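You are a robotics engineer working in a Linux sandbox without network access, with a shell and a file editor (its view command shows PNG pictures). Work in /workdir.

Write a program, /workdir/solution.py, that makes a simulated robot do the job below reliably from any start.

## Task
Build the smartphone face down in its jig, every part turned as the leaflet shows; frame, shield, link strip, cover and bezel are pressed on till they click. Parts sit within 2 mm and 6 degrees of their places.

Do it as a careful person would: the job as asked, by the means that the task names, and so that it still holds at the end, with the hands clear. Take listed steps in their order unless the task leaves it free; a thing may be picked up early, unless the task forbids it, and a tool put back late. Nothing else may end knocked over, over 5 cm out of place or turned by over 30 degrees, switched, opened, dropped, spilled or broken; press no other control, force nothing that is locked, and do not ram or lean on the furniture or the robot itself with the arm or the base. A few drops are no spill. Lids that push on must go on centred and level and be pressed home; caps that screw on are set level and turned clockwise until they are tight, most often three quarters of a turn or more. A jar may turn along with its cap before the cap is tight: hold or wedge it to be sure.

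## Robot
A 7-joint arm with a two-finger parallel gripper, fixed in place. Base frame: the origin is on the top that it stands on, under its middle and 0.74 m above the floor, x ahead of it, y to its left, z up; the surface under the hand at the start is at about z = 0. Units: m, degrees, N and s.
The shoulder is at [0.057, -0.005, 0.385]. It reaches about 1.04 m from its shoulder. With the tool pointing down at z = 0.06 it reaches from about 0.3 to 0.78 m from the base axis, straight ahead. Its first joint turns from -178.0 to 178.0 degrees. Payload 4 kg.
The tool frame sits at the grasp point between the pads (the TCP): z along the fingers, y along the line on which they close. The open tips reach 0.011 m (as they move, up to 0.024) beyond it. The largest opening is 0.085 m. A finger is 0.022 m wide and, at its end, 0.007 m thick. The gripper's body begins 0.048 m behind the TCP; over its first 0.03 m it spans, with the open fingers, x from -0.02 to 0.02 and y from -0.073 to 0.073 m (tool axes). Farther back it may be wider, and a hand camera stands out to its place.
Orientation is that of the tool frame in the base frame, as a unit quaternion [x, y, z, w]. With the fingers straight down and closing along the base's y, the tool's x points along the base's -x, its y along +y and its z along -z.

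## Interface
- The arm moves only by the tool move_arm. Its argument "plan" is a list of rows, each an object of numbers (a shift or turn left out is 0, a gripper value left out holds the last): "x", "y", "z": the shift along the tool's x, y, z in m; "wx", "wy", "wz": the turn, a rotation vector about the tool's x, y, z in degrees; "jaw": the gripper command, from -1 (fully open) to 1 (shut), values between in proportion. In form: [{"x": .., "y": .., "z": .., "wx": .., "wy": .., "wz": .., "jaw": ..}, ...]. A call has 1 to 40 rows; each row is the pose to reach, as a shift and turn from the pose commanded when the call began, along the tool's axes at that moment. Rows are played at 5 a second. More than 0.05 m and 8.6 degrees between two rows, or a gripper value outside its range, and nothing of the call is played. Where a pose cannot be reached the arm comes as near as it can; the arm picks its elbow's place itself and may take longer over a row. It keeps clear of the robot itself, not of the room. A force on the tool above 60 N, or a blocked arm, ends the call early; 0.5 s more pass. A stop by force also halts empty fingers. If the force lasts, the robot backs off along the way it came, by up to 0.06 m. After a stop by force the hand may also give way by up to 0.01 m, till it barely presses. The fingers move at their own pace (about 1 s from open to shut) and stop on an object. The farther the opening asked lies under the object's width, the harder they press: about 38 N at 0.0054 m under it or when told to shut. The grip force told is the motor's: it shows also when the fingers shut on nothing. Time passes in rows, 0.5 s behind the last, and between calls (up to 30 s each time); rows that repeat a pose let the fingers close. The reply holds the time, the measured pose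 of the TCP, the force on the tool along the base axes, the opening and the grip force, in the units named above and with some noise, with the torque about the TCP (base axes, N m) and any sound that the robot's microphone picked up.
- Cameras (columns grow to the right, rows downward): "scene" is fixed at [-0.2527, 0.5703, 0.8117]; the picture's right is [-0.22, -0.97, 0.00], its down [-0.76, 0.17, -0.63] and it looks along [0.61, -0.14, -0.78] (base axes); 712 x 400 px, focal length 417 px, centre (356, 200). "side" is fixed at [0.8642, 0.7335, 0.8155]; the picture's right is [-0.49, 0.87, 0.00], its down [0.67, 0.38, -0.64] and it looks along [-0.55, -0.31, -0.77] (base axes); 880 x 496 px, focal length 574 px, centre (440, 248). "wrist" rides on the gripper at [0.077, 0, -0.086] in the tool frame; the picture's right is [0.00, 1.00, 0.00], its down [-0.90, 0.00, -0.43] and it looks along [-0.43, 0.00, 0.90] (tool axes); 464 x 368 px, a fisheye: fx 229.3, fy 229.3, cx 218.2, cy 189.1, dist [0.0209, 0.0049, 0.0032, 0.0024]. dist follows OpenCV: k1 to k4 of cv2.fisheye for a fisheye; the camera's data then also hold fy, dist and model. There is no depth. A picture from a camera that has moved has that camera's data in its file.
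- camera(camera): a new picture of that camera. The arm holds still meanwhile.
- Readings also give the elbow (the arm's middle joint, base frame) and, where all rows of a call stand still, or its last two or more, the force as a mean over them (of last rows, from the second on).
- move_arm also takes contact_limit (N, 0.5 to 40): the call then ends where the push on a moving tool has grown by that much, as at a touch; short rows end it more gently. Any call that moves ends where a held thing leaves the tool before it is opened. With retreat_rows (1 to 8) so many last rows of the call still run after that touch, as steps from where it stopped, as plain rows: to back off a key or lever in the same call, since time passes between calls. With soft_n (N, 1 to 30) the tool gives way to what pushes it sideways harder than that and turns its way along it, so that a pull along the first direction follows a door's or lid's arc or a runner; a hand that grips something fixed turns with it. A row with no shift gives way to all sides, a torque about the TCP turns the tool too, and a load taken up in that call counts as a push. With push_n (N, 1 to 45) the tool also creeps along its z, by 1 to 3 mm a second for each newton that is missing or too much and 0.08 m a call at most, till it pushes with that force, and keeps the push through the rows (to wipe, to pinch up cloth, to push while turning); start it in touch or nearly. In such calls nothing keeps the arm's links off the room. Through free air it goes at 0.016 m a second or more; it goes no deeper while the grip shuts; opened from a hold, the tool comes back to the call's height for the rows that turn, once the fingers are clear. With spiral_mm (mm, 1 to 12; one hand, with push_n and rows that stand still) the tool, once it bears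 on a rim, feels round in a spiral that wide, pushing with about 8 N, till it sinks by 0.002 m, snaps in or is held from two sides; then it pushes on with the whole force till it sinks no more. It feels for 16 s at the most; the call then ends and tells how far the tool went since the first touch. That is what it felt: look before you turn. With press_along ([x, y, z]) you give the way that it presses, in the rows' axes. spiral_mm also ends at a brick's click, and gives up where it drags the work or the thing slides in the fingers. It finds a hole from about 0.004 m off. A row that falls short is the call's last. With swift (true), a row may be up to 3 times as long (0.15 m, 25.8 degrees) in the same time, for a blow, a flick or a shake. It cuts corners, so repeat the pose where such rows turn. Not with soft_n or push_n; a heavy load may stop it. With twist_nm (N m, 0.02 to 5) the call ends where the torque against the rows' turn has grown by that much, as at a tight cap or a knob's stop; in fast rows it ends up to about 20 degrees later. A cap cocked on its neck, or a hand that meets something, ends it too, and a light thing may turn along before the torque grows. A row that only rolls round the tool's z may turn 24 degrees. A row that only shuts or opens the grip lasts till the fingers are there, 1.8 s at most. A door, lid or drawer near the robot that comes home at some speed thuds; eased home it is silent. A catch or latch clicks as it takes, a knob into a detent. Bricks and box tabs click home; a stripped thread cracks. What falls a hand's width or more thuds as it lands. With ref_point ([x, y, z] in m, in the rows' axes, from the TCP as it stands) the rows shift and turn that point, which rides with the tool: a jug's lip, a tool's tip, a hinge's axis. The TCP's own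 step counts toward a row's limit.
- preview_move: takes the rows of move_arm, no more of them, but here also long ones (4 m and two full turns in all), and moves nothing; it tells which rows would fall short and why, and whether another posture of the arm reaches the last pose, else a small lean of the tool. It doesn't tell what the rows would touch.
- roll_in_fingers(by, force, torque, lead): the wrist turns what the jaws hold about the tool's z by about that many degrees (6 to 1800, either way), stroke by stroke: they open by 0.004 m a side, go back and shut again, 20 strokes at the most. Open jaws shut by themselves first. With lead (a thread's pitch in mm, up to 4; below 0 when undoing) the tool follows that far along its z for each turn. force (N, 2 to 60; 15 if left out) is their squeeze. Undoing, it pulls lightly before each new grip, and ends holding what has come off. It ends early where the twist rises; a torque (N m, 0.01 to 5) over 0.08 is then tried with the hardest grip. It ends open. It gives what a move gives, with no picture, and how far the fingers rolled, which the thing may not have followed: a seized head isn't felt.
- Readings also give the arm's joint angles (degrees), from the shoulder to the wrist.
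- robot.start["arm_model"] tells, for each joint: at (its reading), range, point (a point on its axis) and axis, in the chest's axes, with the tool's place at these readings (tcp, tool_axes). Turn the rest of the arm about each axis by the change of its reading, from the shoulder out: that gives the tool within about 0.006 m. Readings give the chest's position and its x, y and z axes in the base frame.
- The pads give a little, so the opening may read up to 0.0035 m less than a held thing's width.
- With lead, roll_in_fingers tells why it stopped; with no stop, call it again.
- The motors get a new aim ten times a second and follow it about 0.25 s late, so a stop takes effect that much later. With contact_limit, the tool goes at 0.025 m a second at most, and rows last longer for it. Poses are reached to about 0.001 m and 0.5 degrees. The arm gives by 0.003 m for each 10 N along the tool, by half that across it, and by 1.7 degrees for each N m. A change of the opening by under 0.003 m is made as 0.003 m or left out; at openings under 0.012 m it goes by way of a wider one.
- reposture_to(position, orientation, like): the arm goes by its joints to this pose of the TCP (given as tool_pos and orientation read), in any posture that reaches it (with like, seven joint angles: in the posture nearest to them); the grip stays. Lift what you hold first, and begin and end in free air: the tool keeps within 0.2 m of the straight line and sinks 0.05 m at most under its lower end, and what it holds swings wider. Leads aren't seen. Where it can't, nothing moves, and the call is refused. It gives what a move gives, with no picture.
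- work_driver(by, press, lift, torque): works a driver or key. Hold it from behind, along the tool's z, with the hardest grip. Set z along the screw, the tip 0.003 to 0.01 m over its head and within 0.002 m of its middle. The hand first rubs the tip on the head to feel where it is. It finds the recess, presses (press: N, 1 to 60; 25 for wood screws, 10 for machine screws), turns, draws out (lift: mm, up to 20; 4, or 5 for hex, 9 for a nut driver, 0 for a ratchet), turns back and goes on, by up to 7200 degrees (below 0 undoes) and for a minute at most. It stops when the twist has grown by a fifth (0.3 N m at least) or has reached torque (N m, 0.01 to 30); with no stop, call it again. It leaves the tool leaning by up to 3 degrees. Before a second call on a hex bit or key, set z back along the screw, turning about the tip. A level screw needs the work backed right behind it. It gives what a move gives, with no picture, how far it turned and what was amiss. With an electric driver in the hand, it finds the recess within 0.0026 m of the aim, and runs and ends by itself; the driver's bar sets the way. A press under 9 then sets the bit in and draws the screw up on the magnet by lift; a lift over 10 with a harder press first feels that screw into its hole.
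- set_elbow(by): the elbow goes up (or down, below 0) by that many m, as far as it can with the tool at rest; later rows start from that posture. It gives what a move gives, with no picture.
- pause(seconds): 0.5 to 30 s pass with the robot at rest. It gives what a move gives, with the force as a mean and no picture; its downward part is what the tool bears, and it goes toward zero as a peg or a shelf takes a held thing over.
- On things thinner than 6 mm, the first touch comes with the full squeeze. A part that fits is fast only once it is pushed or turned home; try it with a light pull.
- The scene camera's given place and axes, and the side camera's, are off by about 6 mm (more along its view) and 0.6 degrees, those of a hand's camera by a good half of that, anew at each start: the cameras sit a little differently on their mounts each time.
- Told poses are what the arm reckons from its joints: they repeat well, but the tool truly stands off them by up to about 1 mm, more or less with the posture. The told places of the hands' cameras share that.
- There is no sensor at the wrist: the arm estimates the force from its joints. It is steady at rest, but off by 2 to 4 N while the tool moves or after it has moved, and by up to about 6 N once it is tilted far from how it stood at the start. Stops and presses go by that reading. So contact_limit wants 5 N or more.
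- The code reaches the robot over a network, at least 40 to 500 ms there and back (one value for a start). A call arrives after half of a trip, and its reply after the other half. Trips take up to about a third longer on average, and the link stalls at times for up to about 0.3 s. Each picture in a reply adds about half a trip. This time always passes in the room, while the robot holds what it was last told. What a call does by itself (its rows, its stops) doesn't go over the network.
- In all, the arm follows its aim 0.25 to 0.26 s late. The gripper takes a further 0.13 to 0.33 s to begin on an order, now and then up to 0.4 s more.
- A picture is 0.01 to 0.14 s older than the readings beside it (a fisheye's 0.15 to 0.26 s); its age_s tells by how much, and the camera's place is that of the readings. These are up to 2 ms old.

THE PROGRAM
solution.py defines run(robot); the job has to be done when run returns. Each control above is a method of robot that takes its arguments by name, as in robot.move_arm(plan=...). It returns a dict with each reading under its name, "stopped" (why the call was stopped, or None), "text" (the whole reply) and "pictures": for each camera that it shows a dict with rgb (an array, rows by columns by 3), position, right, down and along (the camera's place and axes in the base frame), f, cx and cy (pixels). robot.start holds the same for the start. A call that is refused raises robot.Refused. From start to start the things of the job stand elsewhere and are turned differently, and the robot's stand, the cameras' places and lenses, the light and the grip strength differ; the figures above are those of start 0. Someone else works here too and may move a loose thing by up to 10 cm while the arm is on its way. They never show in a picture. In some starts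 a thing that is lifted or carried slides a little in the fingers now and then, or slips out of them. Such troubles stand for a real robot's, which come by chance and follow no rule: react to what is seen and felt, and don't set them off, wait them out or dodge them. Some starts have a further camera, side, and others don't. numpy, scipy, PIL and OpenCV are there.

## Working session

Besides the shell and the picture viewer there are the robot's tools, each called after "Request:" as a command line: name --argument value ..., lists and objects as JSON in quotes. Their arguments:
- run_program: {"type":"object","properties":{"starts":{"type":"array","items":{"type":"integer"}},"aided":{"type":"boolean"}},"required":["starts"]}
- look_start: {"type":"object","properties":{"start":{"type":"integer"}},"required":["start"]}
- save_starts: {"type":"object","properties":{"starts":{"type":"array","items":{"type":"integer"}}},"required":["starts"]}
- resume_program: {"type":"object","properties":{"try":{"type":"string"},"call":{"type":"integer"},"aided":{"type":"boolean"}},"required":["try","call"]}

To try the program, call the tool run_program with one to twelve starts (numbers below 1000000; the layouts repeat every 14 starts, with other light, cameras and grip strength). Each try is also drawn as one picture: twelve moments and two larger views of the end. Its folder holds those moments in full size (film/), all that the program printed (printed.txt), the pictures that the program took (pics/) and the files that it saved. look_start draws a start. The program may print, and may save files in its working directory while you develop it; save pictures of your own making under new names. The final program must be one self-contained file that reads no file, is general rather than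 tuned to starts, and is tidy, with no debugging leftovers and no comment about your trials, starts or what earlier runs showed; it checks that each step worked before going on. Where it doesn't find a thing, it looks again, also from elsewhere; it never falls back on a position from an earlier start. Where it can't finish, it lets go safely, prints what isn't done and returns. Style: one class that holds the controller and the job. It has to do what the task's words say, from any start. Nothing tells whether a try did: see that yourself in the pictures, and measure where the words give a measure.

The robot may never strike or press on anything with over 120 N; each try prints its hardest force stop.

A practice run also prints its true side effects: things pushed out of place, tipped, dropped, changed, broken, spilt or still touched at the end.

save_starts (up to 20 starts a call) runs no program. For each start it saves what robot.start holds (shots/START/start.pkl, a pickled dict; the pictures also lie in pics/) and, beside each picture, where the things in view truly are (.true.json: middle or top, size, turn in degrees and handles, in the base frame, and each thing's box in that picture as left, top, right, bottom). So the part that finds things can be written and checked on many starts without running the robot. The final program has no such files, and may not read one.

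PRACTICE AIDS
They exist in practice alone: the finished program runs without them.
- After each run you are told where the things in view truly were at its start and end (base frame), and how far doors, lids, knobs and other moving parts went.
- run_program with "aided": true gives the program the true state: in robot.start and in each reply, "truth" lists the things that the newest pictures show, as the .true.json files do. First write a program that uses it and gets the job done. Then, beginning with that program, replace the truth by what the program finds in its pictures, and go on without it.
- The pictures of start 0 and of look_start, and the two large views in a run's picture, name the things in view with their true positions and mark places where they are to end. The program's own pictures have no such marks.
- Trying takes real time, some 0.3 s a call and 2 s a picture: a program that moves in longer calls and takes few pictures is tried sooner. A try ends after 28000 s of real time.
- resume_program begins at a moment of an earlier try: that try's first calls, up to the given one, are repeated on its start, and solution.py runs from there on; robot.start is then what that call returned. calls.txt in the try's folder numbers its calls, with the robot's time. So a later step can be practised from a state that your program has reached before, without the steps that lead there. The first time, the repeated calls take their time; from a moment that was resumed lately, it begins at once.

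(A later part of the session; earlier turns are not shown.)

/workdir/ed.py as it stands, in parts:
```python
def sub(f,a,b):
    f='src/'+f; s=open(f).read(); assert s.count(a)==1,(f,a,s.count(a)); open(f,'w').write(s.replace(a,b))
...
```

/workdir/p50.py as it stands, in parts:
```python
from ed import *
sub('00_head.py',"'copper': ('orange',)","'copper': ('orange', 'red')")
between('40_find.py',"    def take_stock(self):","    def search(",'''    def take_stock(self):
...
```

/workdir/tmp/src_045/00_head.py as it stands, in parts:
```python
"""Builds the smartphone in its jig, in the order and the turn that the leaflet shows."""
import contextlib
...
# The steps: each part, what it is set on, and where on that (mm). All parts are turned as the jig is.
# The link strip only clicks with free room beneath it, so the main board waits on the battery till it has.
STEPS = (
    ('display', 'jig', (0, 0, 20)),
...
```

```bash
cd /workdir; cat src/20_vision.py
```

```text
    # ------------------------------------------------------------------ geometry

    @staticmethod
    def pose(position=(0, 0, 0), turn=(0, 0, 0)):
        """A 4 x 4 pose from a position and a rotation vector."""
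        matrix = np.eye(4)
        matrix[:3, :3] = cv2.Rodrigues(np.array(turn, float))[0]
        matrix[:3, 3] = position
        return matrix

    @staticmethod
    def apply(pose, points):
        return points @ pose[:3, :3].T + pose[:3, 3]

    @staticmethod
    def turn_of(pose):
        return Rotation.from_matrix(pose[:3, :3]).as_rotvec()

    @staticmethod
    def yaw_of(pose):
        return np.arctan2(pose[1, 0] - pose[0, 1], pose[0, 0] + pose[1, 1])

    @staticmethod
    def tilt_of(pose):
        return np.arccos(min(1, abs(pose[2, 2])))

    def level(self, pose):
        return self.pose(pose[:3, 3], (0, 0, self.yaw_of(pose)))

    def shifted(self, pose, shift):
        return self.pose(shift) @ pose

    def at_height(self, pose, height):
        return self.shifted(pose, (0, 0, height - pose[2, 3]))

    @staticmethod
    def apart(first, second):
        """The distance between two poses, seen from above."""
        return np.linalg.norm((first - second)[:2, 3])

    def gap(self, first, second):
        """The shift and the turn that lead from the first pose to the second, along the axes of the first."""
        between = np.linalg.inv(first) @ second
        return between[:3, 3], self.turn_of(between)

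    # ------------------------------------------------------------------ models

    def build_attitudes(self, name):
        """A model of a thing for each way in which it can lie, upright first. Its 'frame' is the thing's own axes."""
        upright = dict(self.build_model(MODELS[name]), frame=np.eye(4), flank=FLANKS.get(name, MODELS[name][0][5]) * MM)
        attitudes = [upright]
        solids = [plate for plate in MODELS[name] if plate[5] > plate[4]]
        sizes = np.array([(plate[2], plate[3] or plate[2], plate[5] - plate[4]) for plate in solids])
        for turn in TUMBLES if upright['size'].max() < SMALL else ():
            frame = self.pose(turn=np.radians(turn)).round()
            middles = self.apply(frame, upright['middles'])
            halves = abs(self.apply(frame, sizes)) * MM / 2
            frame[:3, 3] = -np.append(middles[0, :2], (middles - halves)[:, 2].min())
            plates = [(x, y, 2 * a, 2 * b, z - c, z + c, plate[6])
                      for (x, y, z), (a, b, c), plate in zip((middles + frame[:3, 3]) / MM, halves / MM, solids)]
            attitudes.append(dict(self.build_model(plates), frame=frame, flank=plates[0][5] * MM))
        return attitudes

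    def build_model(self, plates):
        """Turns a stack of plates into boxes, and into sample points on the edges that show from above."""
        shape = np.array([plate[:6] for plate in plates], float) * MM
        disc = shape[:, 3] == 0
        shape[disc, 3] = shape[disc, 2]
        half = shape[:, 2:4] / 2
        solid = shape[:, 5] > shape[:, 4]
        model = dict(shape=shape, disc=disc, colours=[plate[6] for plate in plates],
                     size=np.append(2 * (abs(shape[:, :2]) + half).max(0), shape[:, 5].max()),
                     middles=np.c_[shape[:, :2], shape[:, 4:6].mean(1)][solid],
                     halves=np.c_[half * np.where(disc, .8, 1)[:, None], (shape[:, 5] - shape[:, 4]) / 2][solid])
        spacing = np.clip(model['size'][:2].mean() / 40, .7 * MM, 4 * MM)
        points, normals, owners = [], [], []
        for index, middle in enumerate(shape[:, :2]):
            if disc[index]:
                angles = np.linspace(0, 2 * np.pi, int(2 * np.pi * half[index, 0] / spacing) + 4, endpoint=False)
                outward = np.c_[np.cos(angles), np.sin(angles)]
                rim = outward * half[index]
            else:
                rim, outward = [], []
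                for normal in np.array([(1, 0), (-1, 0), (0, 1), (0, -1)]):
                    side = abs(normal[::-1]) * half[index]
                    run = .88 * side.sum() - .5 * MM
                    for share in np.linspace(-1, 1, int(2 * run / spacing) + 1) if run > spacing / 2 else ():
                        rim.append(normal * half[index] + abs(normal[::-1]) * run * share)
                        outward.append(normal)
            points += list(middle + np.array(rim))
            normals += list(outward)
            owners += [index] * len(rim)
        points, normals, owners = np.array(points), np.array(normals, float), np.array(owners)
        inner = self.top_plate(model, points - .25 * MM * normals)
        outer = self.top_plate(model, points + .25 * MM * normals)
        names = np.array(model['colours'] + [''])
        keep = (inner == owners) & (names[inner] != names[outer]) & ((outer < 0) | (shape[outer, 5] <= shape[inner, 5]))
        inner, outer = inner[keep], outer[keep]
        rgb = np.array([COLOURS[name][0] for name in model['colours']], float)
        step = (rgb[outer] - rgb[inner]) * (outer >= 0)[:, None]
        model.update(points=np.c_[points[keep], shape[inner, 5]], normals=np.c_[normals[keep], np.zeros(keep.sum())],
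                     feet=np.where(outer < 0, shape[inner, 4], shape[outer, 5]), inner=names[inner], outline=outer < 0,
                     step=step / np.maximum(np.linalg.norm(step, axis=1), 1)[:, None])
        return model

    @staticmethod
    def top_plate(model, points):
        """For each point of the plan view, the index of the plate that shows there, or -1."""
        order = np.argsort(model['shape'][:, 5], kind='stable')[::-1]
        x, y, width, length = model['shape'][order, :4].T
        across, along = ((points[..., :1] - x) * 2 / width) ** 2, ((points[..., 1:] - y) * 2 / length) ** 2
        inside = np.where(model['disc'][order], across + along, np.maximum(across, along)) <= 1
        return np.where(inside.any(-1), order[inside.argmax(-1)], -1)

    def is_small(self, name):
        return self.models[name]['size'].max() < SMALL

    def boxes_of(self, name, pose):
        return pose, self.models[name]['middles'], self.models[name]['halves']

    @staticmethod
    def tip_reach(width):
        """How far the finger tips stand beyond the grasp point at an opening."""
        return np.sqrt((57.5 * MM) ** 2 - (width / 2 - 5.5 * MM) ** 2) - 33.2 * MM

    def hand_boxes(self, tool, width):
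        """The fingers, their links and the gripper's body."""
        tip, inner = self.tip_reach(width), width / 2
        near, far = min(inner, .012), inner + .043
        middles = [(0, 0, -.113), (0, 0, -.063)]
        halves = [(.038, .04, .035), (.02, .04, .015)]
        for side in (-1, 1):
            middles += [(0, side * (inner + .0035), tip - .019), (0, side * (inner + .011), tip - .036),
                        (0, side * (near + far) / 2, tip - .068)]
            halves += [(.011, .0035, .019), (.012, .011, .014), (.02, (far - near) / 2, .024)]
        return tool, np.array(middles), np.array(halves)

    def hidden(self, points, eye, bodies, margin=0.0):
        """Which of the points lie behind one of the bodies (pose, box middles, box half sizes), seen from the eye."""
        result = np.zeros(len(points), bool)
        for pose, middles, halves in bodies if len(points) else ():
            back = np.linalg.inv(pose)
            start = self.apply(back, points)
            ray = self.apply(back, eye) - start
            ray[abs(ray) < 1e-9] = 1e-9
            grown = halves + (margin, margin, 0)
            low = (middles - grown - start[:, None]) / ray[:, None]
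            high = (middles + grown - start[:, None]) / ray[:, None]
            enter, leave = np.minimum(low, high).max(2), np.maximum(low, high).min(2)
            result |= (leave > np.maximum(enter, 0) + .002).any(1)
        return result

    # ------------------------------------------------------------------ pictures

    def view_of(self, picture, hand=None):
        view = dict(picture, image=picture['rgb'] * (self.balance if hand else np.float32(1)), hand=hand, mounted=np.eye(4))
        view['mounted'][:3] = np.c_[picture['right'], picture['down'], picture['along'], picture['position']]
        return view

    def eye_of(self, view):
        return view['mounted'] @ self.mount if view['hand'] else view['mounted']

    def project(self, view, points):
        """The pixels of points in the base frame, and whether they are in the picture."""
        eye = self.eye_of(view)
        local = (points - eye[:3, 3]) @ eye[:3, :3]
        radius = np.hypot(local[..., 0], local[..., 1]) + 1e-12
        angle = np.arctan2(radius, local[..., 2])
        if view.get('model') == 'fisheye':
            scale = angle * np.polyval(np.append(view['dist'][::-1], 1), angle ** 2) / radius
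        else:
            scale = 1 / np.maximum(local[..., 2], 1e-3)
        pixels = local[..., :2] * scale[..., None] * (view['f'], view.get('fy', view['f'])) + (view['cx'], view['cy'])
        rows, columns = view['image'].shape[:2]
        inside = (pixels > 3).all(-1) & (pixels < (columns - 4, rows - 4)).all(-1) & (angle < 57 * DEG)
        return pixels, inside

    @staticmethod
    def sample(view, pixels):
        flat = pixels.reshape(len(pixels), -1, 2).astype(np.float32)
        values = cv2.remap(view['image'], flat, None, cv2.INTER_CUBIC, borderMode=cv2.BORDER_REPLICATE)
        return values.reshape(pixels.shape[:-1] + (3,))

    @staticmethod
    def hue_of(rgb):
        red, green, blue = np.moveaxis(np.asarray(rgb, np.float32), -1, 0)
        mean = (red + green + blue) / 3 + 12
        return np.stack([(red - green) / mean, ((red + green) / 2 - blue) / mean], -1) * .7

    def likeness(self, rgb, colour, lenience=1.0):
        """How well pixels match a colour, from 0 to 1. Bright metal and glass lose their hue in a highlight."""
        typical, spread = COLOURS[colour]
        match = 1 / (1 + (((self.hue_of(rgb) - self.hue_of(typical)) / (spread * lenience)) ** 2).sum(-1) ** 2 / 2)
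        light = rgb.mean(-1)
        if colour == 'dark':
            return match * np.clip((135 - light) / 55, 0, 1)
        if colour == 'navy':
            glint = self.likeness(rgb, 'grey') * np.clip((light - 85) / 30, 0, 1)
            return np.maximum(match * np.clip((135 - light) / 55, 0, 1), glint)
        if colour in ('lens', 'slate'):
            return match * np.clip((185 - light) / 50, 0, 1)
        if colour in ('grey', 'white'):
            return match * np.clip((light - 60) / 55, 0, 1)
        if colour in ('gold', 'copper', 'orange', 'yellow'):
            match = match * np.clip((light - 40) / 35, 0, 1)
        if colour in ('gold', 'copper'):
            return np.maximum(match, np.clip((light - 190) / 40, 0, 1) * np.clip((rgb[..., 0] - rgb[..., 2]) / 30, 0, 1))
        return match

    # ------------------------------------------------------------------ fitting a model to pictures

    def match_edges(self, name, pose, view, reach, bodies):
        """Looks for each visible edge point of a model within reach pixels of where the pose puts it.

        Returns the points, how the edge's pixel offset grows as they move, the offsets found and their weights.
        """
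        model, eye = self.models[name], self.eye_of(view)[:3, 3]
        normals = model['normals'] @ pose[:3, :3].T
        tops = self.apply(pose, model['points'])
        feet = self.apply(pose, np.c_[model['points'][:, :2], model['feet']])
        facing = ((eye - tops) * normals).sum(1) > 0
        black = np.isin(model['inner'], ('dark', 'lens', 'slate', 'tray'))
        points = np.where((facing & black)[:, None], feet, tops)
        pixels, inside = self.project(view, points)
        slope = np.stack([self.project(view, points + axis)[0] - pixels for axis in np.eye(3) * 1e-5], -1) / 1e-5
        along = np.einsum('nij,nj->ni', slope, np.cross(pose[:3, 2], normals))
        along /= np.linalg.norm(along, axis=1)[:, None]
        across = along[:, ::-1] * (-1, 1)
        gradient = np.einsum('ni,nij->nj', across, slope)
        flank = abs((gradient * (tops - feet)).sum(1)) * (facing & ~black)
        trust = np.where(flank > 3.5, .25, np.exp(-(flank / .8) ** 2))
        seen = inside & (trust > .1) & ~self.hidden(points + normals * .1 * MM, eye, [self.boxes_of(name, pose)])
        seen[seen] = ~self.hidden(points[seen], eye, bodies, .6 * MM)
        if view['hand']:
            seen[seen] = ~self.hidden(points[seen], eye, [view['hand']], -.6 * MM if name == self.held else 2 * MM)
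        if not seen.any():
            return np.zeros((0, 3)), np.zeros((0, 3)), np.zeros(0), np.zeros(0), np.zeros(0)
        offsets = np.arange(-reach - 2, reach + 2.01, .25)
        lines = pixels[seen, None] + across[seen, None] * offsets[:, None]
        profile = sum(self.sample(view, lines + along[seen, None] * side) for side in (-1, 0, 1)) / 3
        change = profile[:, 12:-4] - profile[:, 4:-12]
        strength = np.where(model['outline'][seen, None], np.linalg.norm(change, axis=2),
                            np.einsum('nsc,nc->ns', change, model['step'][seen]))
        belongs = np.zeros(strength.shape)
        for colour in set(model['inner'][seen]):
            rows = model['inner'][seen] == colour
            within, beyond = self.likeness(profile[rows, 2:-14], colour), self.likeness(profile[rows, 14:-2], colour)
            belongs[rows] = .25 + .75 * np.clip(within * (1.4 - beyond), 0, 1)
        offsets = offsets[8:-8]
        peak = np.zeros(strength.shape, bool)
        peak[:, 1:-1] = (strength[:, 1:-1] >= strength[:, :-2]) & (strength[:, 1:-1] > strength[:, 2:])
        merit = peak * np.sqrt(np.maximum(strength, 0)) * belongs * np.exp(-.5 * (offsets / reach) ** 2)
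        rows, best = np.arange(len(merit)), np.clip(merit.argmax(1), 1, len(offsets) - 2)
        before, at, after = (strength[rows, best + k] for k in (-1, 0, 1))
        found = offsets[best] + .125 * np.clip((after - before) / np.maximum(2 * at - before - after, 1e-6), -1, 1)
        clear = peak[rows, best] * np.clip((at - 6) / 22, 0, 1) * np.sqrt(belongs[rows, best])
        return points[seen], gradient[seen], found, clear * trust[seen], trust[seen]

    def fit(self, name, pose, views, spread, reaches=(6, 4, 3, 2, 2), bodies=(), calibrate=False):
        """Moves a pose till the model's edges lie on those in the views; with calibrate, the hand camera too.

        spread tells how far it may be off: along its x, y and z in mm, then about them in degrees.
        Returns the pose and the share of the visible edges that agree with it.
        """
        prior = 1 / (np.array(spread) * np.repeat((MM, DEG), 3)) ** 2
        if calibrate:
            prior = np.r_[prior, [(5 * MM) ** -2] * 3, [(.5 * DEG) ** -2] * 3]
        centre = self.pose((0, 0, self.models[name]['points'][:, 2].mean()))
        first = now = pose @ centre
        share = 0.0
        for reach in reaches:
            terms = []
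            for view in views:
                points, gradient, *rest = self.match_edges(name, now @ np.linalg.inv(centre), view, reach, bodies)
                moves = [np.c_[gradient @ frame[:3, :3], np.cross(points - frame[:3, 3], gradient) @ frame[:3, :3]]
                         for frame in (now, self.eye_of(view))]
                terms.append((np.c_[moves[0], -moves[1]][:, :len(prior)], *rest))
            jacobian, found, weight, trust = map(np.concatenate, zip(*terms))
            if trust.sum() < 12:
                return pose, 0.0
            strayed = np.concatenate(self.gap(first, now) + self.gap(np.eye(4), self.mount))[:len(prior)]
            step = np.zeros(len(prior))
            for scale in np.array([.5, .35, .25, .25]) * reach:
                weighted = jacobian.T * (weight / (1 + ((found - jacobian @ step) / scale) ** 2))
                step = np.linalg.solve(weighted @ jacobian + np.diag(prior), weighted @ found - prior * strayed)
            now = now @ self.pose(step[:3], step[3:6])
            if calibrate:
                self.mount = self.mount @ self.pose(step[6:9], step[9:])
            share = (weight * (abs(found - jacobian @ step) < .8)).sum() / trust.sum()
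        return now @ np.linalg.inv(centre), share

    def colour_score(self, name, pose, views, bodies=(), extent=.92):
        """How well the colours on a thing's top, or on a middle share of it, agree with the views, from 0 to 1."""
        model = self.models[name]
        grid = np.stack(np.meshgrid(*[np.linspace(-.5, .5, 31)] * 2), -1).reshape(-1, 2) * extent * model['size'][:2]
        plates = self.top_plate(model, grid)
        points = self.apply(pose, np.c_[grid, model['shape'][plates, 5] + .1 * MM])[plates >= 0]
        colours = np.array(model['colours'])[plates[plates >= 0]]
        matches, in_sight = {colour: [] for colour in set(colours)}, 0
        for view in views:
            eye = self.eye_of(view)[:3, 3]
            pixels, seen = self.project(view, points)
            seen &= ~self.hidden(points, eye, [view['hand']] if view['hand'] else [])
            in_sight += seen.sum()
            seen &= ~self.hidden(points, eye, bodies)
            rgb = self.sample(view, pixels[None])[0]
            for colour in matches:
                lenience = 1.3 if colour == 'dark' else 1.1
                matches[colour] += list(self.likeness(rgb[seen & (colours == colour)], colour, lenience))
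        means = [(np.mean(values), len(values)) for values in matches.values() if values]
        if not means:
            return 0.0
        means, counts = np.array(means).T
        return float(np.exp(np.average(np.log(means + .02), weights=np.sqrt(counts))) * min(1, 2 * counts.sum() / in_sight))

    def plan_view(self, view, centre, radius, height, cell):
        """The picture as seen straight from above on a level plane, and where it shows that plane."""
        steps = np.arange(-radius, radius, cell)
        points = np.stack(np.broadcast_arrays(centre[0] + steps[None], centre[1] + steps[:, None], height), -1)
        pixels, seen = self.project(view, points)
        if view['hand']:
            coarse = points[::4, ::4]
            blocked = self.hidden(coarse.reshape(-1, 3), self.eye_of(view)[:3, 3], [view['hand']], 2 * MM)
            seen &= ~np.kron(blocked.reshape(coarse.shape[:2]), np.ones((4, 4), bool))[:len(steps), :len(steps)]
        return self.sample(view, pixels), seen, points

    def candidates(self, name, view, centre, radius, height, count=3):
        """The likeliest level poses of a thing with its top near a height, by its pattern of colours: (score, pose)."""
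        model = self.models[name]
        size = model['size']
        cell = max(.9 * MM, size[:2].mean() / 45)
        span = np.hypot(*size[:2]) / 2 + 4 * cell
        rgb, seen, points = self.plan_view(view, centre, radius + span, height, cell)
        colours = sorted(set(model['colours']))
        maps = {colour: np.where(seen, self.likeness(rgb, colour), .25).astype(np.float32) for colour in colours}
        reach = int(span / cell)
        grid = np.stack(np.meshgrid(*[np.arange(-reach, reach + 1) * cell] * 2), -1)
        best = yaws = 0
        for yaw in np.arange(0, 360, 8 if size[:2].max() > .04 else 15) * DEG:
            local = grid @ self.pose(turn=(0, 0, yaw))[:2, :2]
            plates = self.top_plate(model, local)
            beyond = (abs(local) - size[:2] / 2).max(-1)
            ring = (beyond > cell) & (beyond < 4 * cell)
            total = weights = 0
            for colour in colours:
                own = np.append(np.array(model['colours']) == colour, False)[plates]
                other = (ring | (plates >= 0)) & ~own
                if own.any():
                    kernel = (own / own.sum() - .7 * other / other.sum()).astype(np.float32)
                    response, weight = cv2.matchTemplate(maps[colour], kernel, cv2.TM_CCORR), own.sum() ** .25
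                    total = total + weight * np.log(np.maximum(response, 0) + .05)
                    weights += weight
            score = np.exp(total / weights)
            yaws, best = np.where(score > best, yaw, yaws), np.maximum(score, best)
        found = []
        for _ in range(count):
            row, column = np.unravel_index(best.argmax(), best.shape)
            place = points[row + reach, column + reach] - (0, 0, model['points'][:, 2].mean())
            found.append((float(best[row, column]), self.pose(place, (0, 0, yaws[row, column]))))
            cv2.circle(best, (int(column), int(row)), int(size[:2].min() / cell * .6) + 1, 0, -1)
        return found
```

View /workdir/start0/pics/000_scene.png

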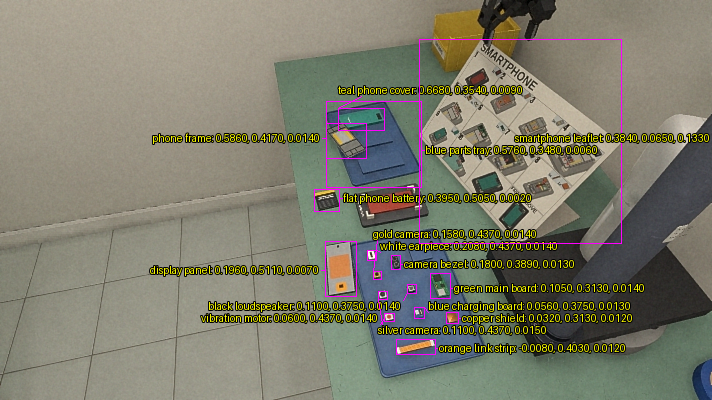

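```bash
cd /workdir; cat > p59.py <<'E'
from ed import *
sub('00_head.py','"""Builds the smartphone in its jig, in the order and the turn that the leaflet shows."""','"""Builds the smartphone face down in its jig, with every part turned as the leaflet shows."""')
sub('00_head.py',"""# The link strip only clicks with free room beneath it, so the main board waits on the battery till it has.
""","""# The order is the leaflet's but for the main board: the link strip clicks with free room beneath it, so the
# board waits on the battery till it has, and only then goes into its pocket.
""")
E
python3 p59.py && python3 mk.py && cp solution.py tmp/final_046.py && wc -l solution.py && grep -nE "self\.log|fmt\(|open\(|pickle|truth" solution.py; grep -n "print(" solution.py; awk 'length>124' solution.py | wc -l; sed -n 150,158p solution.py
```

```text
1806 solution.py
1124:        print(f'looking for the {name}')
1753:                print(f'{trouble}; trying again')
1796:            print('the phone is built')
1798:            print(f'{trouble}; not done: {", ".join(name for name in PARTS if name not in self.fitted)}')
0
                              np.radians(chain['at'])))
        self.limits = np.radians(chain['range'])
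        self.chain_end = self.pose(chain['tcp'] + chest, Rotation.from_matrix(np.transpose(chain['tool_axes'])).as_rotvec())
        self.shoulder = np.append(self.chain[0][0][:2], chest[2])
        self.note(robot.start)
        self.aim = self.tool

    # ------------------------------------------------------------------ geometry
```

Request:
run_program --starts '[174,175,176,177,178,179,180,181,182,183,184,185]'

```text
start 174: the program ran to its end; ended at 1996 s after 1501 calls; force stops 1, the hardest at 60 N; side effects: none; picture: runs/046_start174/film.png
truly, at the start (base frame, m): display panel middle [0.451, 0.46, 0.008], turned 61.0 degrees; black loudspeaker middle [0.151, 0.326, 0.014], turned 178.0 degrees; blue charging board middle [0.097, 0.327, 0.013], turned 178.0 degrees; vibration motor middle [0.103, 0.389, 0.014], turned 178.0 degrees; green main board middle [0.144, 0.264, 0.014], turned 178.0 degrees; white earpiece middle [0.251, 0.385, 0.014], turned 178.0 degrees; gold camera middle [0.201, 0.386, 0.014], turned 178.0 degrees; silver camera middle [0.153, 0.388, 0.015], turned 178.0 degrees; flat phone battery middle [0.347, 0.451, 0.002], turned 58.0 degrees; phone frame middle [0.599, 0.303, 0.013], turned 90.0 degrees; copper shield middle [0.203, 0.269, 0.009], turned 140.0 degrees; orange link strip middle [0.034, 0.357, 0.012], turned 178.0 degrees; teal phone cover middle [0.726, 0.336, 0.009], turned -178.0 degrees; camera bezel middle [0.221, 0.337, 0.013], turned 178.0 degrees; phone jig middle [0.39, 0.305, 0.013], turned 180.0 degrees; blue parts tray middle [0.634, 0.332, 0.006], turned -178.0 degrees
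truly, at the end (base frame, m): display panel middle [0.39, 0.305, 0.022], turned 180.0 degrees; black loudspeaker middle [0.409, 0.357, 0.028], turned 180.0 degrees; blue charging board middle [0.389, 0.357, 0.028], turned 180.0 degrees; vibration motor middle [0.37, 0.357, 0.028], turned 179.0 degrees; green main board middle [0.39, 0.276, 0.029], turned 180.0 degrees; white earpiece middle [0.406, 0.253, 0.028], turned 179.0 degrees; gold camera middle [0.387, 0.253, 0.029], turned 180.0 degrees; silver camera middle [0.371, 0.254, 0.029], turned 180.0 degrees; flat phone battery middle [0.39, 0.319, 0.028], turned 179.0 degrees; phone frame middle [0.39, 0.305, 0.025], turned 180.0 degrees; copper shield middle [0.405, 0.276, 0.032], turned 180.0 degrees; orange link strip middle [0.389, 0.318, 0.031], turned -180.0 degrees; teal phone cover middle [0.39, 0.305, 0.031], turned 180.0 degrees; camera bezel middle [0.379, 0.253, 0.037], turned -180.0 degrees; phone jig middle [0.39, 0.305, 0.013], turned -180.0 degrees; blue parts tray middle [0.634, 0.332, 0.006], turned -178.0 degrees
the shield slipped out of the fingers; trying again
the shield slipped out of the fingers; trying again
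the shield slipped out of the fingers; trying again
the shield is no longer where it was; trying again
the arm finds no way there; trying again
the shield slipped out of the fingers; trying again
the fingers missed the shield; trying again
the phone is built

start 175: the program ran to its end; ended at 1405 s after 993 calls; force stops 0; side effects: none; picture: runs/046_start175/film.png
truly, at the start (base frame, m): display panel middle [0.582, 0.227, 0.013], turned 97.0 degrees; black loudspeaker middle [0.16, 0.325, 0.014], turned 180.0 degrees; blue charging board middle [0.106, 0.325, 0.013], turned 180.0 degrees; vibration motor middle [0.11, 0.387, 0.014], turned 180.0 degrees; green main board middle [0.155, 0.263, 0.014], turned 180.0 degrees; white earpiece middle [0.258, 0.387, 0.014], turned 180.0 degrees; gold camera middle [0.208, 0.387, 0.014], turned 180.0 degrees; silver camera middle [0.16, 0.387, 0.015], turned 180.0 degrees; flat phone battery middle [-0.017, 0.316, 0.01], turned 154.0 degrees; phone frame middle [0.669, 0.373, 0.014], turned -56.0 degrees; copper shield middle [0.082, 0.263, 0.012], turned 180.0 degrees; orange link strip middle [0.042, 0.353, 0.012], turned 180.0 degrees; teal phone cover middle [0.762, 0.343, 0.009], turned -172.0 degrees; camera bezel middle [0.23, 0.339, 0.013], turned 180.0 degrees; phone jig middle [0.39, 0.305, 0.013], turned 180.0 degrees; smartphone leaflet middle [0.423, 0.016, 0.133], turned 174.0 degrees
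truly, at the end (base frame, m): display panel middle [0.39, 0.305, 0.022], turned -180.0 degrees; black loudspeaker middle [0.409, 0.357, 0.028], turned 180.0 degrees; blue charging board middle [0.389, 0.357, 0.028], turned -180.0 degrees; vibration motor middle [0.371, 0.357, 0.028], turned -180.0 degrees; green main board middle [0.39, 0.276, 0.029], turned 180.0 degrees; white earpiece middle [0.406, 0.253, 0.028], turned -180.0 degrees; gold camera middle [0.387, 0.254, 0.029], turned -180.0 degrees; silver camera middle [0.371, 0.253, 0.029], turned -180.0 degrees; flat phone battery middle [0.39, 0.319, 0.028], turned -180.0 degrees; phone frame middle [0.39, 0.305, 0.025], turned -180.0 degrees; copper shield middle [0.406, 0.276, 0.032], turned 179.0 degrees; orange link strip middle [0.389, 0.319, 0.031], turned 179.0 degrees; teal phone cover middle [0.39, 0.305, 0.031], turned 180.0 degrees; camera bezel middle [0.38, 0.253, 0.037], turned 179.0 degrees; phone jig middle [0.39, 0.305, 0.013], turned 180.0 degrees; smartphone leaflet middle [0.423, 0.016, 0.133], turned 174.0 degrees
the fingers missed the battery; trying again
the phone is built

start 176: the program ran to its end; ended at 1089 s after 835 calls; force stops 0; side effects: none; picture: runs/046_start176/film.png
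truly, at the start (base frame, m): display panel middle [0.681, 0.004, 0.011], turned -42.0 degrees; black loudspeaker middle [0.343, 0.188, 0.014], turned 135.0 degrees; blue charging board middle [0.305, 0.226, 0.013], turned 135.0 degrees; vibration motor middle [0.351, 0.267, 0.014], turned 135.0 degrees; green main board middle [0.296, 0.147, 0.014], turned 135.0 degrees; white earpiece middle [0.456, 0.162, 0.014], turned 135.0 degrees; gold camera middle [0.421, 0.197, 0.014], turned 135.0 degrees; silver camera middle [0.387, 0.231, 0.015], turned 135.0 degrees; flat phone battery middle [0.512, -0.136, 0.009], turned 44.0 degrees; phone frame middle [0.764, -0.132, 0.015], turned -40.0 degrees; copper shield middle [0.345, 0.113, 0.009], turned 38.0 degrees; orange link strip middle [0.279, 0.291, 0.012], turned 135.0 degrees; teal phone cover middle [0.762, -0.197, 0.009], turned 140.0 degrees; camera bezel middle [0.402, 0.148, 0.013], turned 135.0 degrees; smartphone leaflet middle [0.311, -0.219, 0.133], turned 123.0 degrees
truly, at the end (base frame, m): display panel middle [0.491, 0.011, 0.022], turned 135.0 degrees; black loudspeaker middle [0.541, 0.034, 0.028], turned 135.0 degrees; blue charging board middle [0.527, 0.048, 0.028], turned 135.0 degrees; vibration motor middle [0.514, 0.061, 0.028], turned 135.0 degrees; green main board middle [0.471, -0.01, 0.029], turned 135.0 degrees; white earpiece middle [0.465, -0.037, 0.028], turned 135.0 degrees; gold camera middle [0.452, -0.024, 0.029], turned 135.0 degrees; silver camera middle [0.441, -0.012, 0.029], turned 135.0 degrees; flat phone battery middle [0.501, 0.02, 0.028], turned 135.0 degrees; phone frame middle [0.491, 0.011, 0.025], turned 135.0 degrees; copper shield middle [0.482, -0.021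, 0.032], turned -47.0 degrees; orange link strip middle [0.5, 0.021, 0.032], turned 135.0 degrees; teal phone cover middle [0.491, 0.011, 0.031], turned 135.0 degrees; camera bezel middle [0.447, -0.018, 0.037], turned 135.0 degrees; phone jig middle [0.491, 0.011, 0.013], turned 135.0 degrees; smartphone leaflet middle [0.311, -0.219, 0.133], turned 123.0 degrees
the frame slipped out of the fingers; trying again
the frame slipped out of the fingers; trying again
the main board slipped out of the fingers; trying again
the phone is built

start 177: the program ran to its end; ended at 2069 s after 1162 calls; force stops 0; side effects: none; picture: runs/046_start177/film.png
truly, at the start (base frame, m): display panel middle [0.756, -0.29, 0.013], turned 27.0 degrees; black loudspeaker middle [0.272, 0.117, 0.014], turned 135.0 degrees; blue charging board middle [0.234, 0.155, 0.013], turned 135.0 degrees; vibration motor middle [0.281, 0.196, 0.014], turned 135.0 degrees; green main board middle [0.225, 0.076, 0.014], turned 135.0 degrees; white earpiece middle [0.385, 0.091, 0.014], turned 135.0 degrees; gold camera middle [0.35, 0.127, 0.014], turned 135.0 degrees; silver camera middle [0.316, 0.161, 0.015], turned 135.0 degrees; flat phone battery middle [0.445, 0.138, 0.002], turned 139.0 degrees; phone frame middle [0.553, -0.247, 0.013], turned -122.0 degrees; copper shield middle [0.286, 0.046, 0.01], turned 119.0 degrees; orange link strip middle [0.209, 0.22, 0.012], turned 135.0 degrees; teal phone cover middle [0.696, -0.282, 0.009], turned 140.0 degrees; camera bezel middle [0.332, 0.077, 0.013], turned 135.0 degrees; blue parts tray middle [0.265, 0.124, 0.007], turned 135.0 degrees
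truly, at the end (base frame, m): display panel middle [0.421, -0.06, 0.022], turned 135.0 degrees; black loudspeaker middle [0.47, -0.037, 0.028], turned 135.0 degrees; blue charging board middle [0.456, -0.023, 0.028], turned 135.0 degrees; vibration motor middle [0.443, -0.009, 0.028], turned 135.0 degrees; green main board middle [0.4, -0.08, 0.029], turned 135.0 degrees; white earpiece middle [0.395, -0.108, 0.028], turned 135.0 degrees; gold camera middle [0.382, -0.094, 0.029], turned 135.0 degrees; silver camera middle [0.37, -0.083, 0.029], turned 135.0 degrees; flat phone battery middle [0.43, -0.05, 0.028], turned 135.0 degrees; phone frame middle [0.421, -0.06, 0.025], turned 135.0 degrees; copper shield middle [0.411, -0.091, 0.032], turned 137.0 degrees; orange link strip middle [0.429, -0.05, 0.032], turned 135.0 degrees; teal phone cover middle [0.421, -0.06, 0.031], turned 135.0 degrees; camera bezel middle [0.376, -0.089, 0.037], turned 135.0 degrees; phone jig middle [0.421, -0.06, 0.013], turned 135.0 degrees; smartphone leaflet middle [0.272, -0.27, 0.133], turned 127.0 degrees
looking for the shield
the shield slipped out of the fingers; trying again
the fingers missed the bezel; trying again
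the phone is built

start 178: the program ran to its end; ended at 1117 s after 897 calls; force stops 1, the hardest at 60 N; side effects: none; picture: runs/046_start178/film.png
truly, at the start (base frame, m): display panel middle [0.639, -0.136, 0.013], turned 143.0 degrees; black loudspeaker middle [0.344, 0.13, 0.014], turned 134.0 degrees; blue charging board middle [0.306, 0.169, 0.013], turned 134.0 degrees; vibration motor middle [0.354, 0.209, 0.014], turned 134.0 degrees; green main board middle [0.295, 0.091, 0.014], turned 134.0 degrees; white earpiece middle [0.456, 0.102, 0.014], turned 134.0 degrees; gold camera middle [0.422, 0.138, 0.014], turned 134.0 degrees; silver camera middle [0.388, 0.173, 0.015], turned 134.0 degrees; flat phone battery middle [0.431, 0.043, 0.011], turned 23.0 degrees; phone frame middle [0.736, -0.198, 0.015], turned -114.0 degrees; copper shield middle [0.245, 0.143, 0.012], turned 134.0 degrees; orange link strip middle [0.282, 0.234, 0.012], turned 134.0 degrees; teal phone cover middle [0.787, -0.246, 0.009], turned 143.0 degrees; camera bezel middle [0.402, 0.089, 0.013], turned 134.0 degrees; phone jig middle [0.491, -0.06, 0.013], turned 135.0 degrees; smartphone leaflet middle [0.293, -0.248, 0.133], turned 125.0 degrees
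truly, at the end (base frame, m): display panel middle [0.492, -0.06, 0.022], turned 135.0 degrees; black loudspeaker middle [0.542, -0.037, 0.028], turned 135.0 degrees; blue charging board middle [0.528, -0.023, 0.028], turned 135.0 degrees; vibration motor middle [0.515, -0.01, 0.028], turned 135.0 degrees; green main board middle [0.472, -0.081, 0.029], turned 135.0 degrees; white earpiece middle [0.466, -0.108, 0.028], turned 135.0 degrees; gold camera middle [0.453, -0.094, 0.029], turned 135.0 degrees; silver camera middle [0.442, -0.083, 0.029], turned 135.0 degrees; flat phone battery middle [0.502, -0.05, 0.028], turned 135.0 degrees; phone frame middle [0.492, -0.06, 0.025], turned 135.0 degrees; copper shield middle [0.483, -0.092, 0.032], turned 135.0 degrees; orange link strip middle [0.501, -0.05, 0.032], turned 136.0 degrees; teal phone cover middle [0.492, -0.06, 0.031], turned 135.0 degrees; camera bezel middle [0.448, -0.089, 0.037], turned 135.0 degrees; phone jig middle [0.492, -0.06, 0.013], turned 135.0 degrees; blue parts tray middle [0.713, -0.191, 0.006], turned 143.0 degrees
the phone is built

start 179: the program ran to its end; ended at 1424 s after 889 calls; force stops 0; side effects: none; picture: runs/046_start179/film.png
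truly, at the start (base frame, m): display panel middle [0.556, -0.193, 0.013], turned -11.0 degrees; black loudspeaker middle [0.336, 0.137, 0.014], turned 131.0 degrees; blue charging board middle [0.301, 0.177, 0.013], turned 131.0 degrees; vibration motor middle [0.35, 0.215, 0.014], turned 131.0 degrees; green main board middle [0.286, 0.1, 0.014], turned 131.0 degrees; white earpiece middle [0.447, 0.103, 0.014], turned 131.0 degrees; gold camera middle [0.414, 0.141, 0.014], turned 131.0 degrees; silver camera middle [0.383, 0.177, 0.015], turned 131.0 degrees; flat phone battery middle [0.596, -0.094, 0.013], turned 124.0 degrees; phone frame middle [0.723, -0.198, 0.015], turned -45.0 degrees; copper shield middle [0.392, 0.123, 0.009], turned 34.0 degrees; orange link strip middle [0.28, 0.244, 0.012], turned 131.0 degrees; teal phone cover middle [0.782, -0.229, 0.009], turned 148.0 degrees; camera bezel middle [0.4, 0.1, 0.013], turned 128.0 degrees; smartphone leaflet middle [0.315, -0.253, 0.133], turned 132.0 degrees; phone jig middle [0.491, -0.06, 0.013], turned 135.0 degrees
truly, at the end (base frame, m): display panel middle [0.492, -0.06, 0.022], turned 135.0 degrees; black loudspeaker middle [0.542, -0.037, 0.028], turned 135.0 degrees; blue charging board middle [0.528, -0.023, 0.028], turned 135.0 degrees; vibration motor middle [0.515, -0.01, 0.028], turned 135.0 degrees; green main board middle [0.471, -0.081, 0.029], turned 135.0 degrees; white earpiece middle [0.466, -0.108, 0.028], turned 135.0 degrees; gold camera middle [0.453, -0.095, 0.029], turned 135.0 degrees; silver camera middle [0.442, -0.084, 0.029], turned 135.0 degrees; flat phone battery middle [0.502, -0.05, 0.028], turned 135.0 degrees; phone frame middle [0.492, -0.06, 0.025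], turned 135.0 degrees; copper shield middle [0.482, -0.092, 0.032], turned -43.0 degrees; orange link strip middle [0.501, -0.05, 0.032], turned 134.0 degrees; teal phone cover middle [0.492, -0.06, 0.031], turned 135.0 degrees; camera bezel middle [0.448, -0.089, 0.037], turned 135.0 degrees; phone jig middle [0.492, -0.06, 0.013], turned 135.0 degrees; smartphone leaflet middle [0.315, -0.253, 0.133], turned 132.0 degrees
looking for the shield
looking for the bezel
the phone is built

start 180: the program ran to its end; ended at 1310 s after 848 calls; force stops 1, the hardest at 60 N; side effects: none; picture: runs/046_start180/film.png
truly, at the start (base frame, m): display panel middle [0.629, 0.308, 0.013], turned 178.0 degrees; black loudspeaker middle [0.251, 0.324, 0.014], turned 178.0 degrees; blue charging board middle [0.197, 0.326, 0.013], turned 178.0 degrees; vibration motor middle [0.203, 0.388, 0.014], turned 178.0 degrees; green main board middle [0.244, 0.262, 0.014], turned 178.0 degrees; white earpiece middle [0.351, 0.383, 0.014], turned 178.0 degrees; gold camera middle [0.301, 0.384, 0.014], turned 178.0 degrees; silver camera middle [0.253, 0.386, 0.015], turned 178.0 degrees; flat phone battery middle [0.579, 0.466, 0.002], turned -73.0 degrees; phone frame middle [0.727, 0.363, 0.013], turned 129.0 degrees; copper shield middle [0.171, 0.264, 0.012], turned 178.0 degrees; orange link strip middle [0.134, 0.356, 0.012], turned 178.0 degrees; teal phone cover middle [0.814, 0.299, 0.009], turned 177.0 degrees; camera bezel middle [0.322, 0.336, 0.013], turned 178.0 degrees; blue parts tray middle [0.241, 0.324, 0.007], turned 178.0 degrees; phone jig middle [0.49, 0.305, 0.013], turned 180.0 degrees
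truly, at the end (base frame, m): display panel middle [0.49, 0.305, 0.022], turned 180.0 degrees; black loudspeaker middle [0.509, 0.356, 0.028], turned 180.0 degrees; blue charging board middle [0.489, 0.356, 0.028], turned 179.0 degrees; vibration motor middle [0.471, 0.356, 0.028], turned 180.0 degrees; green main board middle [0.49, 0.275, 0.029], turned 180.0 degrees; white earpiece middle [0.506, 0.253, 0.028], turned 180.0 degrees; gold camera middle [0.487, 0.253, 0.029], turned 180.0 degrees; silver camera middle [0.471, 0.253, 0.029], turned 180.0 degrees; flat phone battery middle [0.49, 0.318, 0.028], turned 180.0 degrees; phone frame middle [0.49, 0.305, 0.025], turned 180.0 degrees; copper shield middle [0.505, 0.275, 0.032], turned 178.0 degrees; orange link strip middle [0.489, 0.318, 0.031], turned 180.0 degrees; teal phone cover middle [0.49, 0.305, 0.031], turned 180.0 degrees; camera bezel middle [0.479, 0.253, 0.037], turned 179.0 degrees; phone jig middle [0.49, 0.305, 0.013], turned 180.0 degrees; blue parts tray middle [0.722, 0.304, 0.006], turned 177.0 degrees
the phone is built

start 181: the simulator could not run this start; take another

start 182: the program ran to its end; ended at 1177 s after 922 calls; force stops 1, the hardest at 60 N; side effects: none; picture: runs/046_start182/film.png
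truly, at the start (base frame, m): display panel middle [0.196, 0.511, 0.007], turned -97.0 degrees; black loudspeaker middle [0.11, 0.375, 0.014], turned 180.0 degrees; blue charging board middle [0.056, 0.375, 0.013], turned 180.0 degrees; vibration motor middle [0.06, 0.437, 0.014], turned 180.0 degrees; green main board middle [0.105, 0.313, 0.014], turned 180.0 degrees; white earpiece middle [0.208, 0.437, 0.014], turned 180.0 degrees; gold camera middle [0.158, 0.437, 0.014], turned 180.0 degrees; silver camera middle [0.11, 0.437, 0.015], turned 180.0 degrees; flat phone battery middle [0.395, 0.505, 0.002], turned -87.0 degrees; phone frame middle [0.586, 0.417, 0.014], turned 108.0 degrees; copper shield middle [0.032, 0.313, 0.012], turned 180.0 degrees; orange link strip middle [-0.008, 0.403, 0.012], turned 180.0 degrees; teal phone cover middle [0.668, 0.354, 0.009], turned -176.0 degrees; camera bezel middle [0.18, 0.389, 0.013], turned 180.0 degrees; phone jig middle [0.34, 0.355, 0.013], turned 180.0 degrees; smartphone leaflet middle [0.384, 0.065, 0.133], turned -166.0 degrees
truly, at the end (base frame, m): display panel middle [0.34, 0.355, 0.022], turned -180.0 degrees; black loudspeaker middle [0.359, 0.407, 0.028], turned -180.0 degrees; blue charging board middle [0.34, 0.407, 0.028], turned 180.0 degrees; vibration motor middle [0.321, 0.407, 0.028], turned -180.0 degrees; green main board middle [0.34, 0.326, 0.029], turned 180.0 degrees; white earpiece middle [0.356, 0.304, 0.028], turned 180.0 degrees; gold camera middle [0.337, 0.304, 0.029], turned 180.0 degrees; silver camera middle [0.321, 0.304, 0.029], turned -180.0 degrees; flat phone battery middle [0.341, 0.37, 0.028], turned -180.0 degrees; phone frame middle [0.34, 0.355, 0.025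], turned 180.0 degrees; orange link strip middle [0.339, 0.369, 0.031], turned -180.0 degrees; teal phone cover middle [0.34, 0.355, 0.031], turned 180.0 degrees; camera bezel middle [0.33, 0.303, 0.037], turned 180.0 degrees; phone jig middle [0.34, 0.355, 0.013], turned 180.0 degrees; blue parts tray middle [0.1, 0.375, 0.007], turned 180.0 degrees; smartphone leaflet middle [0.384, 0.065, 0.133], turned -166.0 degrees
looking for the loudspeaker
the battery slipped out of the fingers; trying again
the battery slipped out of the fingers; trying again
the fingers missed the battery; trying again
the phone is built

start 183: the program ran to its end; ended at 1402 s after 941 calls; force stops 1, the hardest at 60 N; side effects: none; picture: runs/046_start183/film.png
truly, at the start (base frame, m): display panel middle [0.569, 0.312, 0.013], turned 28.0 degrees; black loudspeaker middle [0.21, 0.325, 0.014], turned -180.0 degrees; blue charging board middle [0.156, 0.325, 0.013], turned -180.0 degrees; vibration motor middle [0.16, 0.387, 0.014], turned -180.0 degrees; green main board middle [0.205, 0.263, 0.014], turned -180.0 degrees; white earpiece middle [0.308, 0.387, 0.014], turned -180.0 degrees; gold camera middle [0.258, 0.387, 0.014], turned -180.0 degrees; silver camera middle [0.21, 0.387, 0.015], turned -180.0 degrees; flat phone battery middle [0.116, 0.445, 0.01], turned -111.0 degrees; phone frame middle [0.754, 0.4, 0.016], turned -25.0 degrees; copper shield middle [0.132, 0.263, 0.012], turned -180.0 degrees; orange link strip middle [0.092, 0.353, 0.012], turned -180.0 degrees; teal phone cover middle [0.779, 0.384, 0.009], turned -177.0 degrees; camera bezel middle [0.28, 0.339, 0.013], turned -180.0 degrees; smartphone leaflet middle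 [0.493, 0.029, 0.133], turned 177.0 degrees; phone jig middle [0.44, 0.305, 0.013], turned 180.0 degrees
truly, at the end (base frame, m): display panel middle [0.44, 0.305, 0.022], turned -180.0 degrees; black loudspeaker middle [0.459, 0.357, 0.028], turned -180.0 degrees; blue charging board middle [0.44, 0.357, 0.028], turned -180.0 degrees; vibration motor middle [0.421, 0.357, 0.028], turned -180.0 degrees; green main board middle [0.44, 0.276, 0.029], turned -180.0 degrees; white earpiece middle [0.456, 0.253, 0.028], turned -180.0 degrees; gold camera middle [0.437, 0.253, 0.029], turned -180.0 degrees; silver camera middle [0.421, 0.253, 0.029], turned 180.0 degrees; flat phone battery middle [0.441, 0.32, 0.028], turned 180.0 degrees; phone frame middle [0.44, 0.305, 0.025], turned -180.0 degrees; copper shield middle [0.456, 0.276, 0.032], turned -179.0 degrees; orange link strip middle [0.439, 0.319, 0.032], turned 180.0 degrees; teal phone cover middle [0.44, 0.305, 0.031], turned -180.0 degrees; camera bezel middle [0.43, 0.253, 0.037], turned 180.0 degrees; phone jig middle [0.44, 0.305, 0.013], turned 180.0 degrees; smartphone leaflet middle [0.493, 0.029, 0.133], turned 177.0 degrees
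the fingers missed the shield; trying again
the phone is built

start 184: the program ran to its end; ended at 1554 s after 1102 calls; force stops 1, the hardest at 60 N; side effects: none; picture: runs/046_start184/film.png
truly, at the start (base frame, m): display panel middle [0.704, -0.203, 0.013], turned 104.0 degrees; black loudspeaker middle [0.408, 0.052, 0.014], turned 140.0 degrees; blue charging board middle [0.366, 0.086, 0.013], turned 140.0 degrees; vibration motor middle [0.408, 0.131, 0.014], turned 140.0 degrees; green main board middle [0.364, 0.007, 0.014], turned 140.0 degrees; white earpiece middle [0.523, 0.037, 0.014], turned 140.0 degrees; gold camera middle [0.484, 0.069, 0.014], turned 140.0 degrees; silver camera middle [0.447, 0.1, 0.015], turned 140.0 degrees; flat phone battery middle [0.438, 0.217, 0.002], turned -156.0 degrees; phone frame middle [0.823, -0.282, 0.015], turned 149.0 degrees; copper shield middle [0.427, -0.025, 0.012], turned -165.0 degrees; orange link strip middle [0.334, 0.148, 0.012], turned 140.0 degrees; teal phone cover middle [0.856, -0.34, 0.009], turned 149.0 degrees; camera bezel middle [0.47, 0.018, 0.013], turned 140.0 degrees; smartphone leaflet middle [0.333, -0.254, 0.133], turned 133.0 degrees; phone jig middle [0.562, -0.131, 0.013], turned 135.0 degrees
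truly, at the end (base frame, m): display panel middle [0.562, -0.131, 0.022], turned 135.0 degrees; black loudspeaker middle [0.612, -0.107, 0.028], turned 135.0 degrees; blue charging board middle [0.598, -0.094, 0.028], turned 135.0 degrees; vibration motor middle [0.585, -0.08, 0.028], turned 135.0 degrees; green main board middle [0.542, -0.151, 0.029], turned 135.0 degrees; white earpiece middle [0.537, -0.179, 0.028], turned 135.0 degrees; gold camera middle [0.523, -0.165, 0.029], turned 135.0 degrees; silver camera middle [0.512, -0.154, 0.029], turned 135.0 degrees; flat phone battery middle [0.573, -0.121, 0.028], turned 135.0 degrees; phone frame middle [0.562, -0.131, 0.025], turned 135.0 degrees; copper shield middle [0.553, -0.163, 0.032], turned 133.0 degrees; orange link strip middle [0.572, -0.121, 0.031], turned 136.0 degrees; teal phone cover middle [0.562, -0.131, 0.031], turned 135.0 degrees; camera bezel middle [0.518, -0.16, 0.037], turned 135.0 degrees; phone jig middle [0.562, -0.131, 0.013], turned 135.0 degrees; smartphone leaflet middle [0.333, -0.254, 0.133], turned 133.0 degrees
the main board slipped out of the fingers; trying again
the phone is built

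start 185: the program ran to its end; ended at 2054 s after 1565 calls; force stops 0; side effects: none; picture: runs/046_start185/film.png
truly, at the start (base frame, m): display panel middle [0.68, -0.176, 0.013], turned -79.0 degrees; black loudspeaker middle [0.343, 0.046, 0.014], turned 135.0 degrees; blue charging board middle [0.305, 0.084, 0.013], turned 135.0 degrees; vibration motor middle [0.351, 0.125, 0.014], turned 135.0 degrees; green main board middle [0.296, 0.006, 0.014], turned 135.0 degrees; white earpiece middle [0.456, 0.021, 0.014], turned 135.0 degrees; gold camera middle [0.421, 0.056, 0.014], turned 135.0 degrees; silver camera middle [0.387, 0.09, 0.015], turned 135.0 degrees; flat phone battery middle [0.558, 0.059, 0.002], turned 177.0 degrees; phone frame middle [0.762, -0.3, 0.016], turned 130.0 degrees; copper shield middle [0.345, -0.033, 0.01], turned -148.0 degrees; orange link strip middle [0.279, 0.149, 0.012], turned 135.0 degrees; teal phone cover middle [0.775, -0.335, 0.009], turned 148.0 degrees; camera bezel middle [0.402, 0.007, 0.013], turned 135.0 degrees; blue parts tray middle [0.336, 0.053, 0.007], turned 135.0 degrees; phone jig middle [0.491, -0.131, 0.013], turned 135.0 degrees
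truly, at the end (base frame, m): display panel middle [0.492, -0.131, 0.022], turned 135.0 degrees; black loudspeaker middle [0.542, -0.108, 0.028], turned 135.0 degrees; blue charging board middle [0.527, -0.094, 0.028], turned 135.0 degrees; vibration motor middle [0.514, -0.08, 0.028], turned 135.0 degrees; green main board middle [0.488, -0.142, 0.033], turned 119.0 degrees; white earpiece middle [0.466, -0.179, 0.028], turned 135.0 degrees; gold camera middle [0.453, -0.165, 0.029], turned 135.0 degrees; silver camera middle [0.442, -0.154, 0.029], turned 135.0 degrees; flat phone battery middle [0.502, -0.121, 0.028], turned 135.0 degrees; phone frame middle [0.492, -0.131, 0.026], turned 135.0 degrees; copper shield middle [0.496, -0.156, 0.036], turned 117.0 degrees; orange link strip middle [0.524, -0.098, 0.031], turned 139.0 degrees; teal phone cover middle [0.775, -0.335, 0.009], turned 148.0 degrees; camera bezel middle [0.402, 0.007, 0.013], turned 135.0 degrees; phone jig middle [0.492, -0.131, 0.013], turned 135.0 degrees; blue parts tray middle [0.336, 0.053, 0.007], turned 135.0 degrees
the link strip could not be put in its place; not done: link strip, cover, bezel
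```

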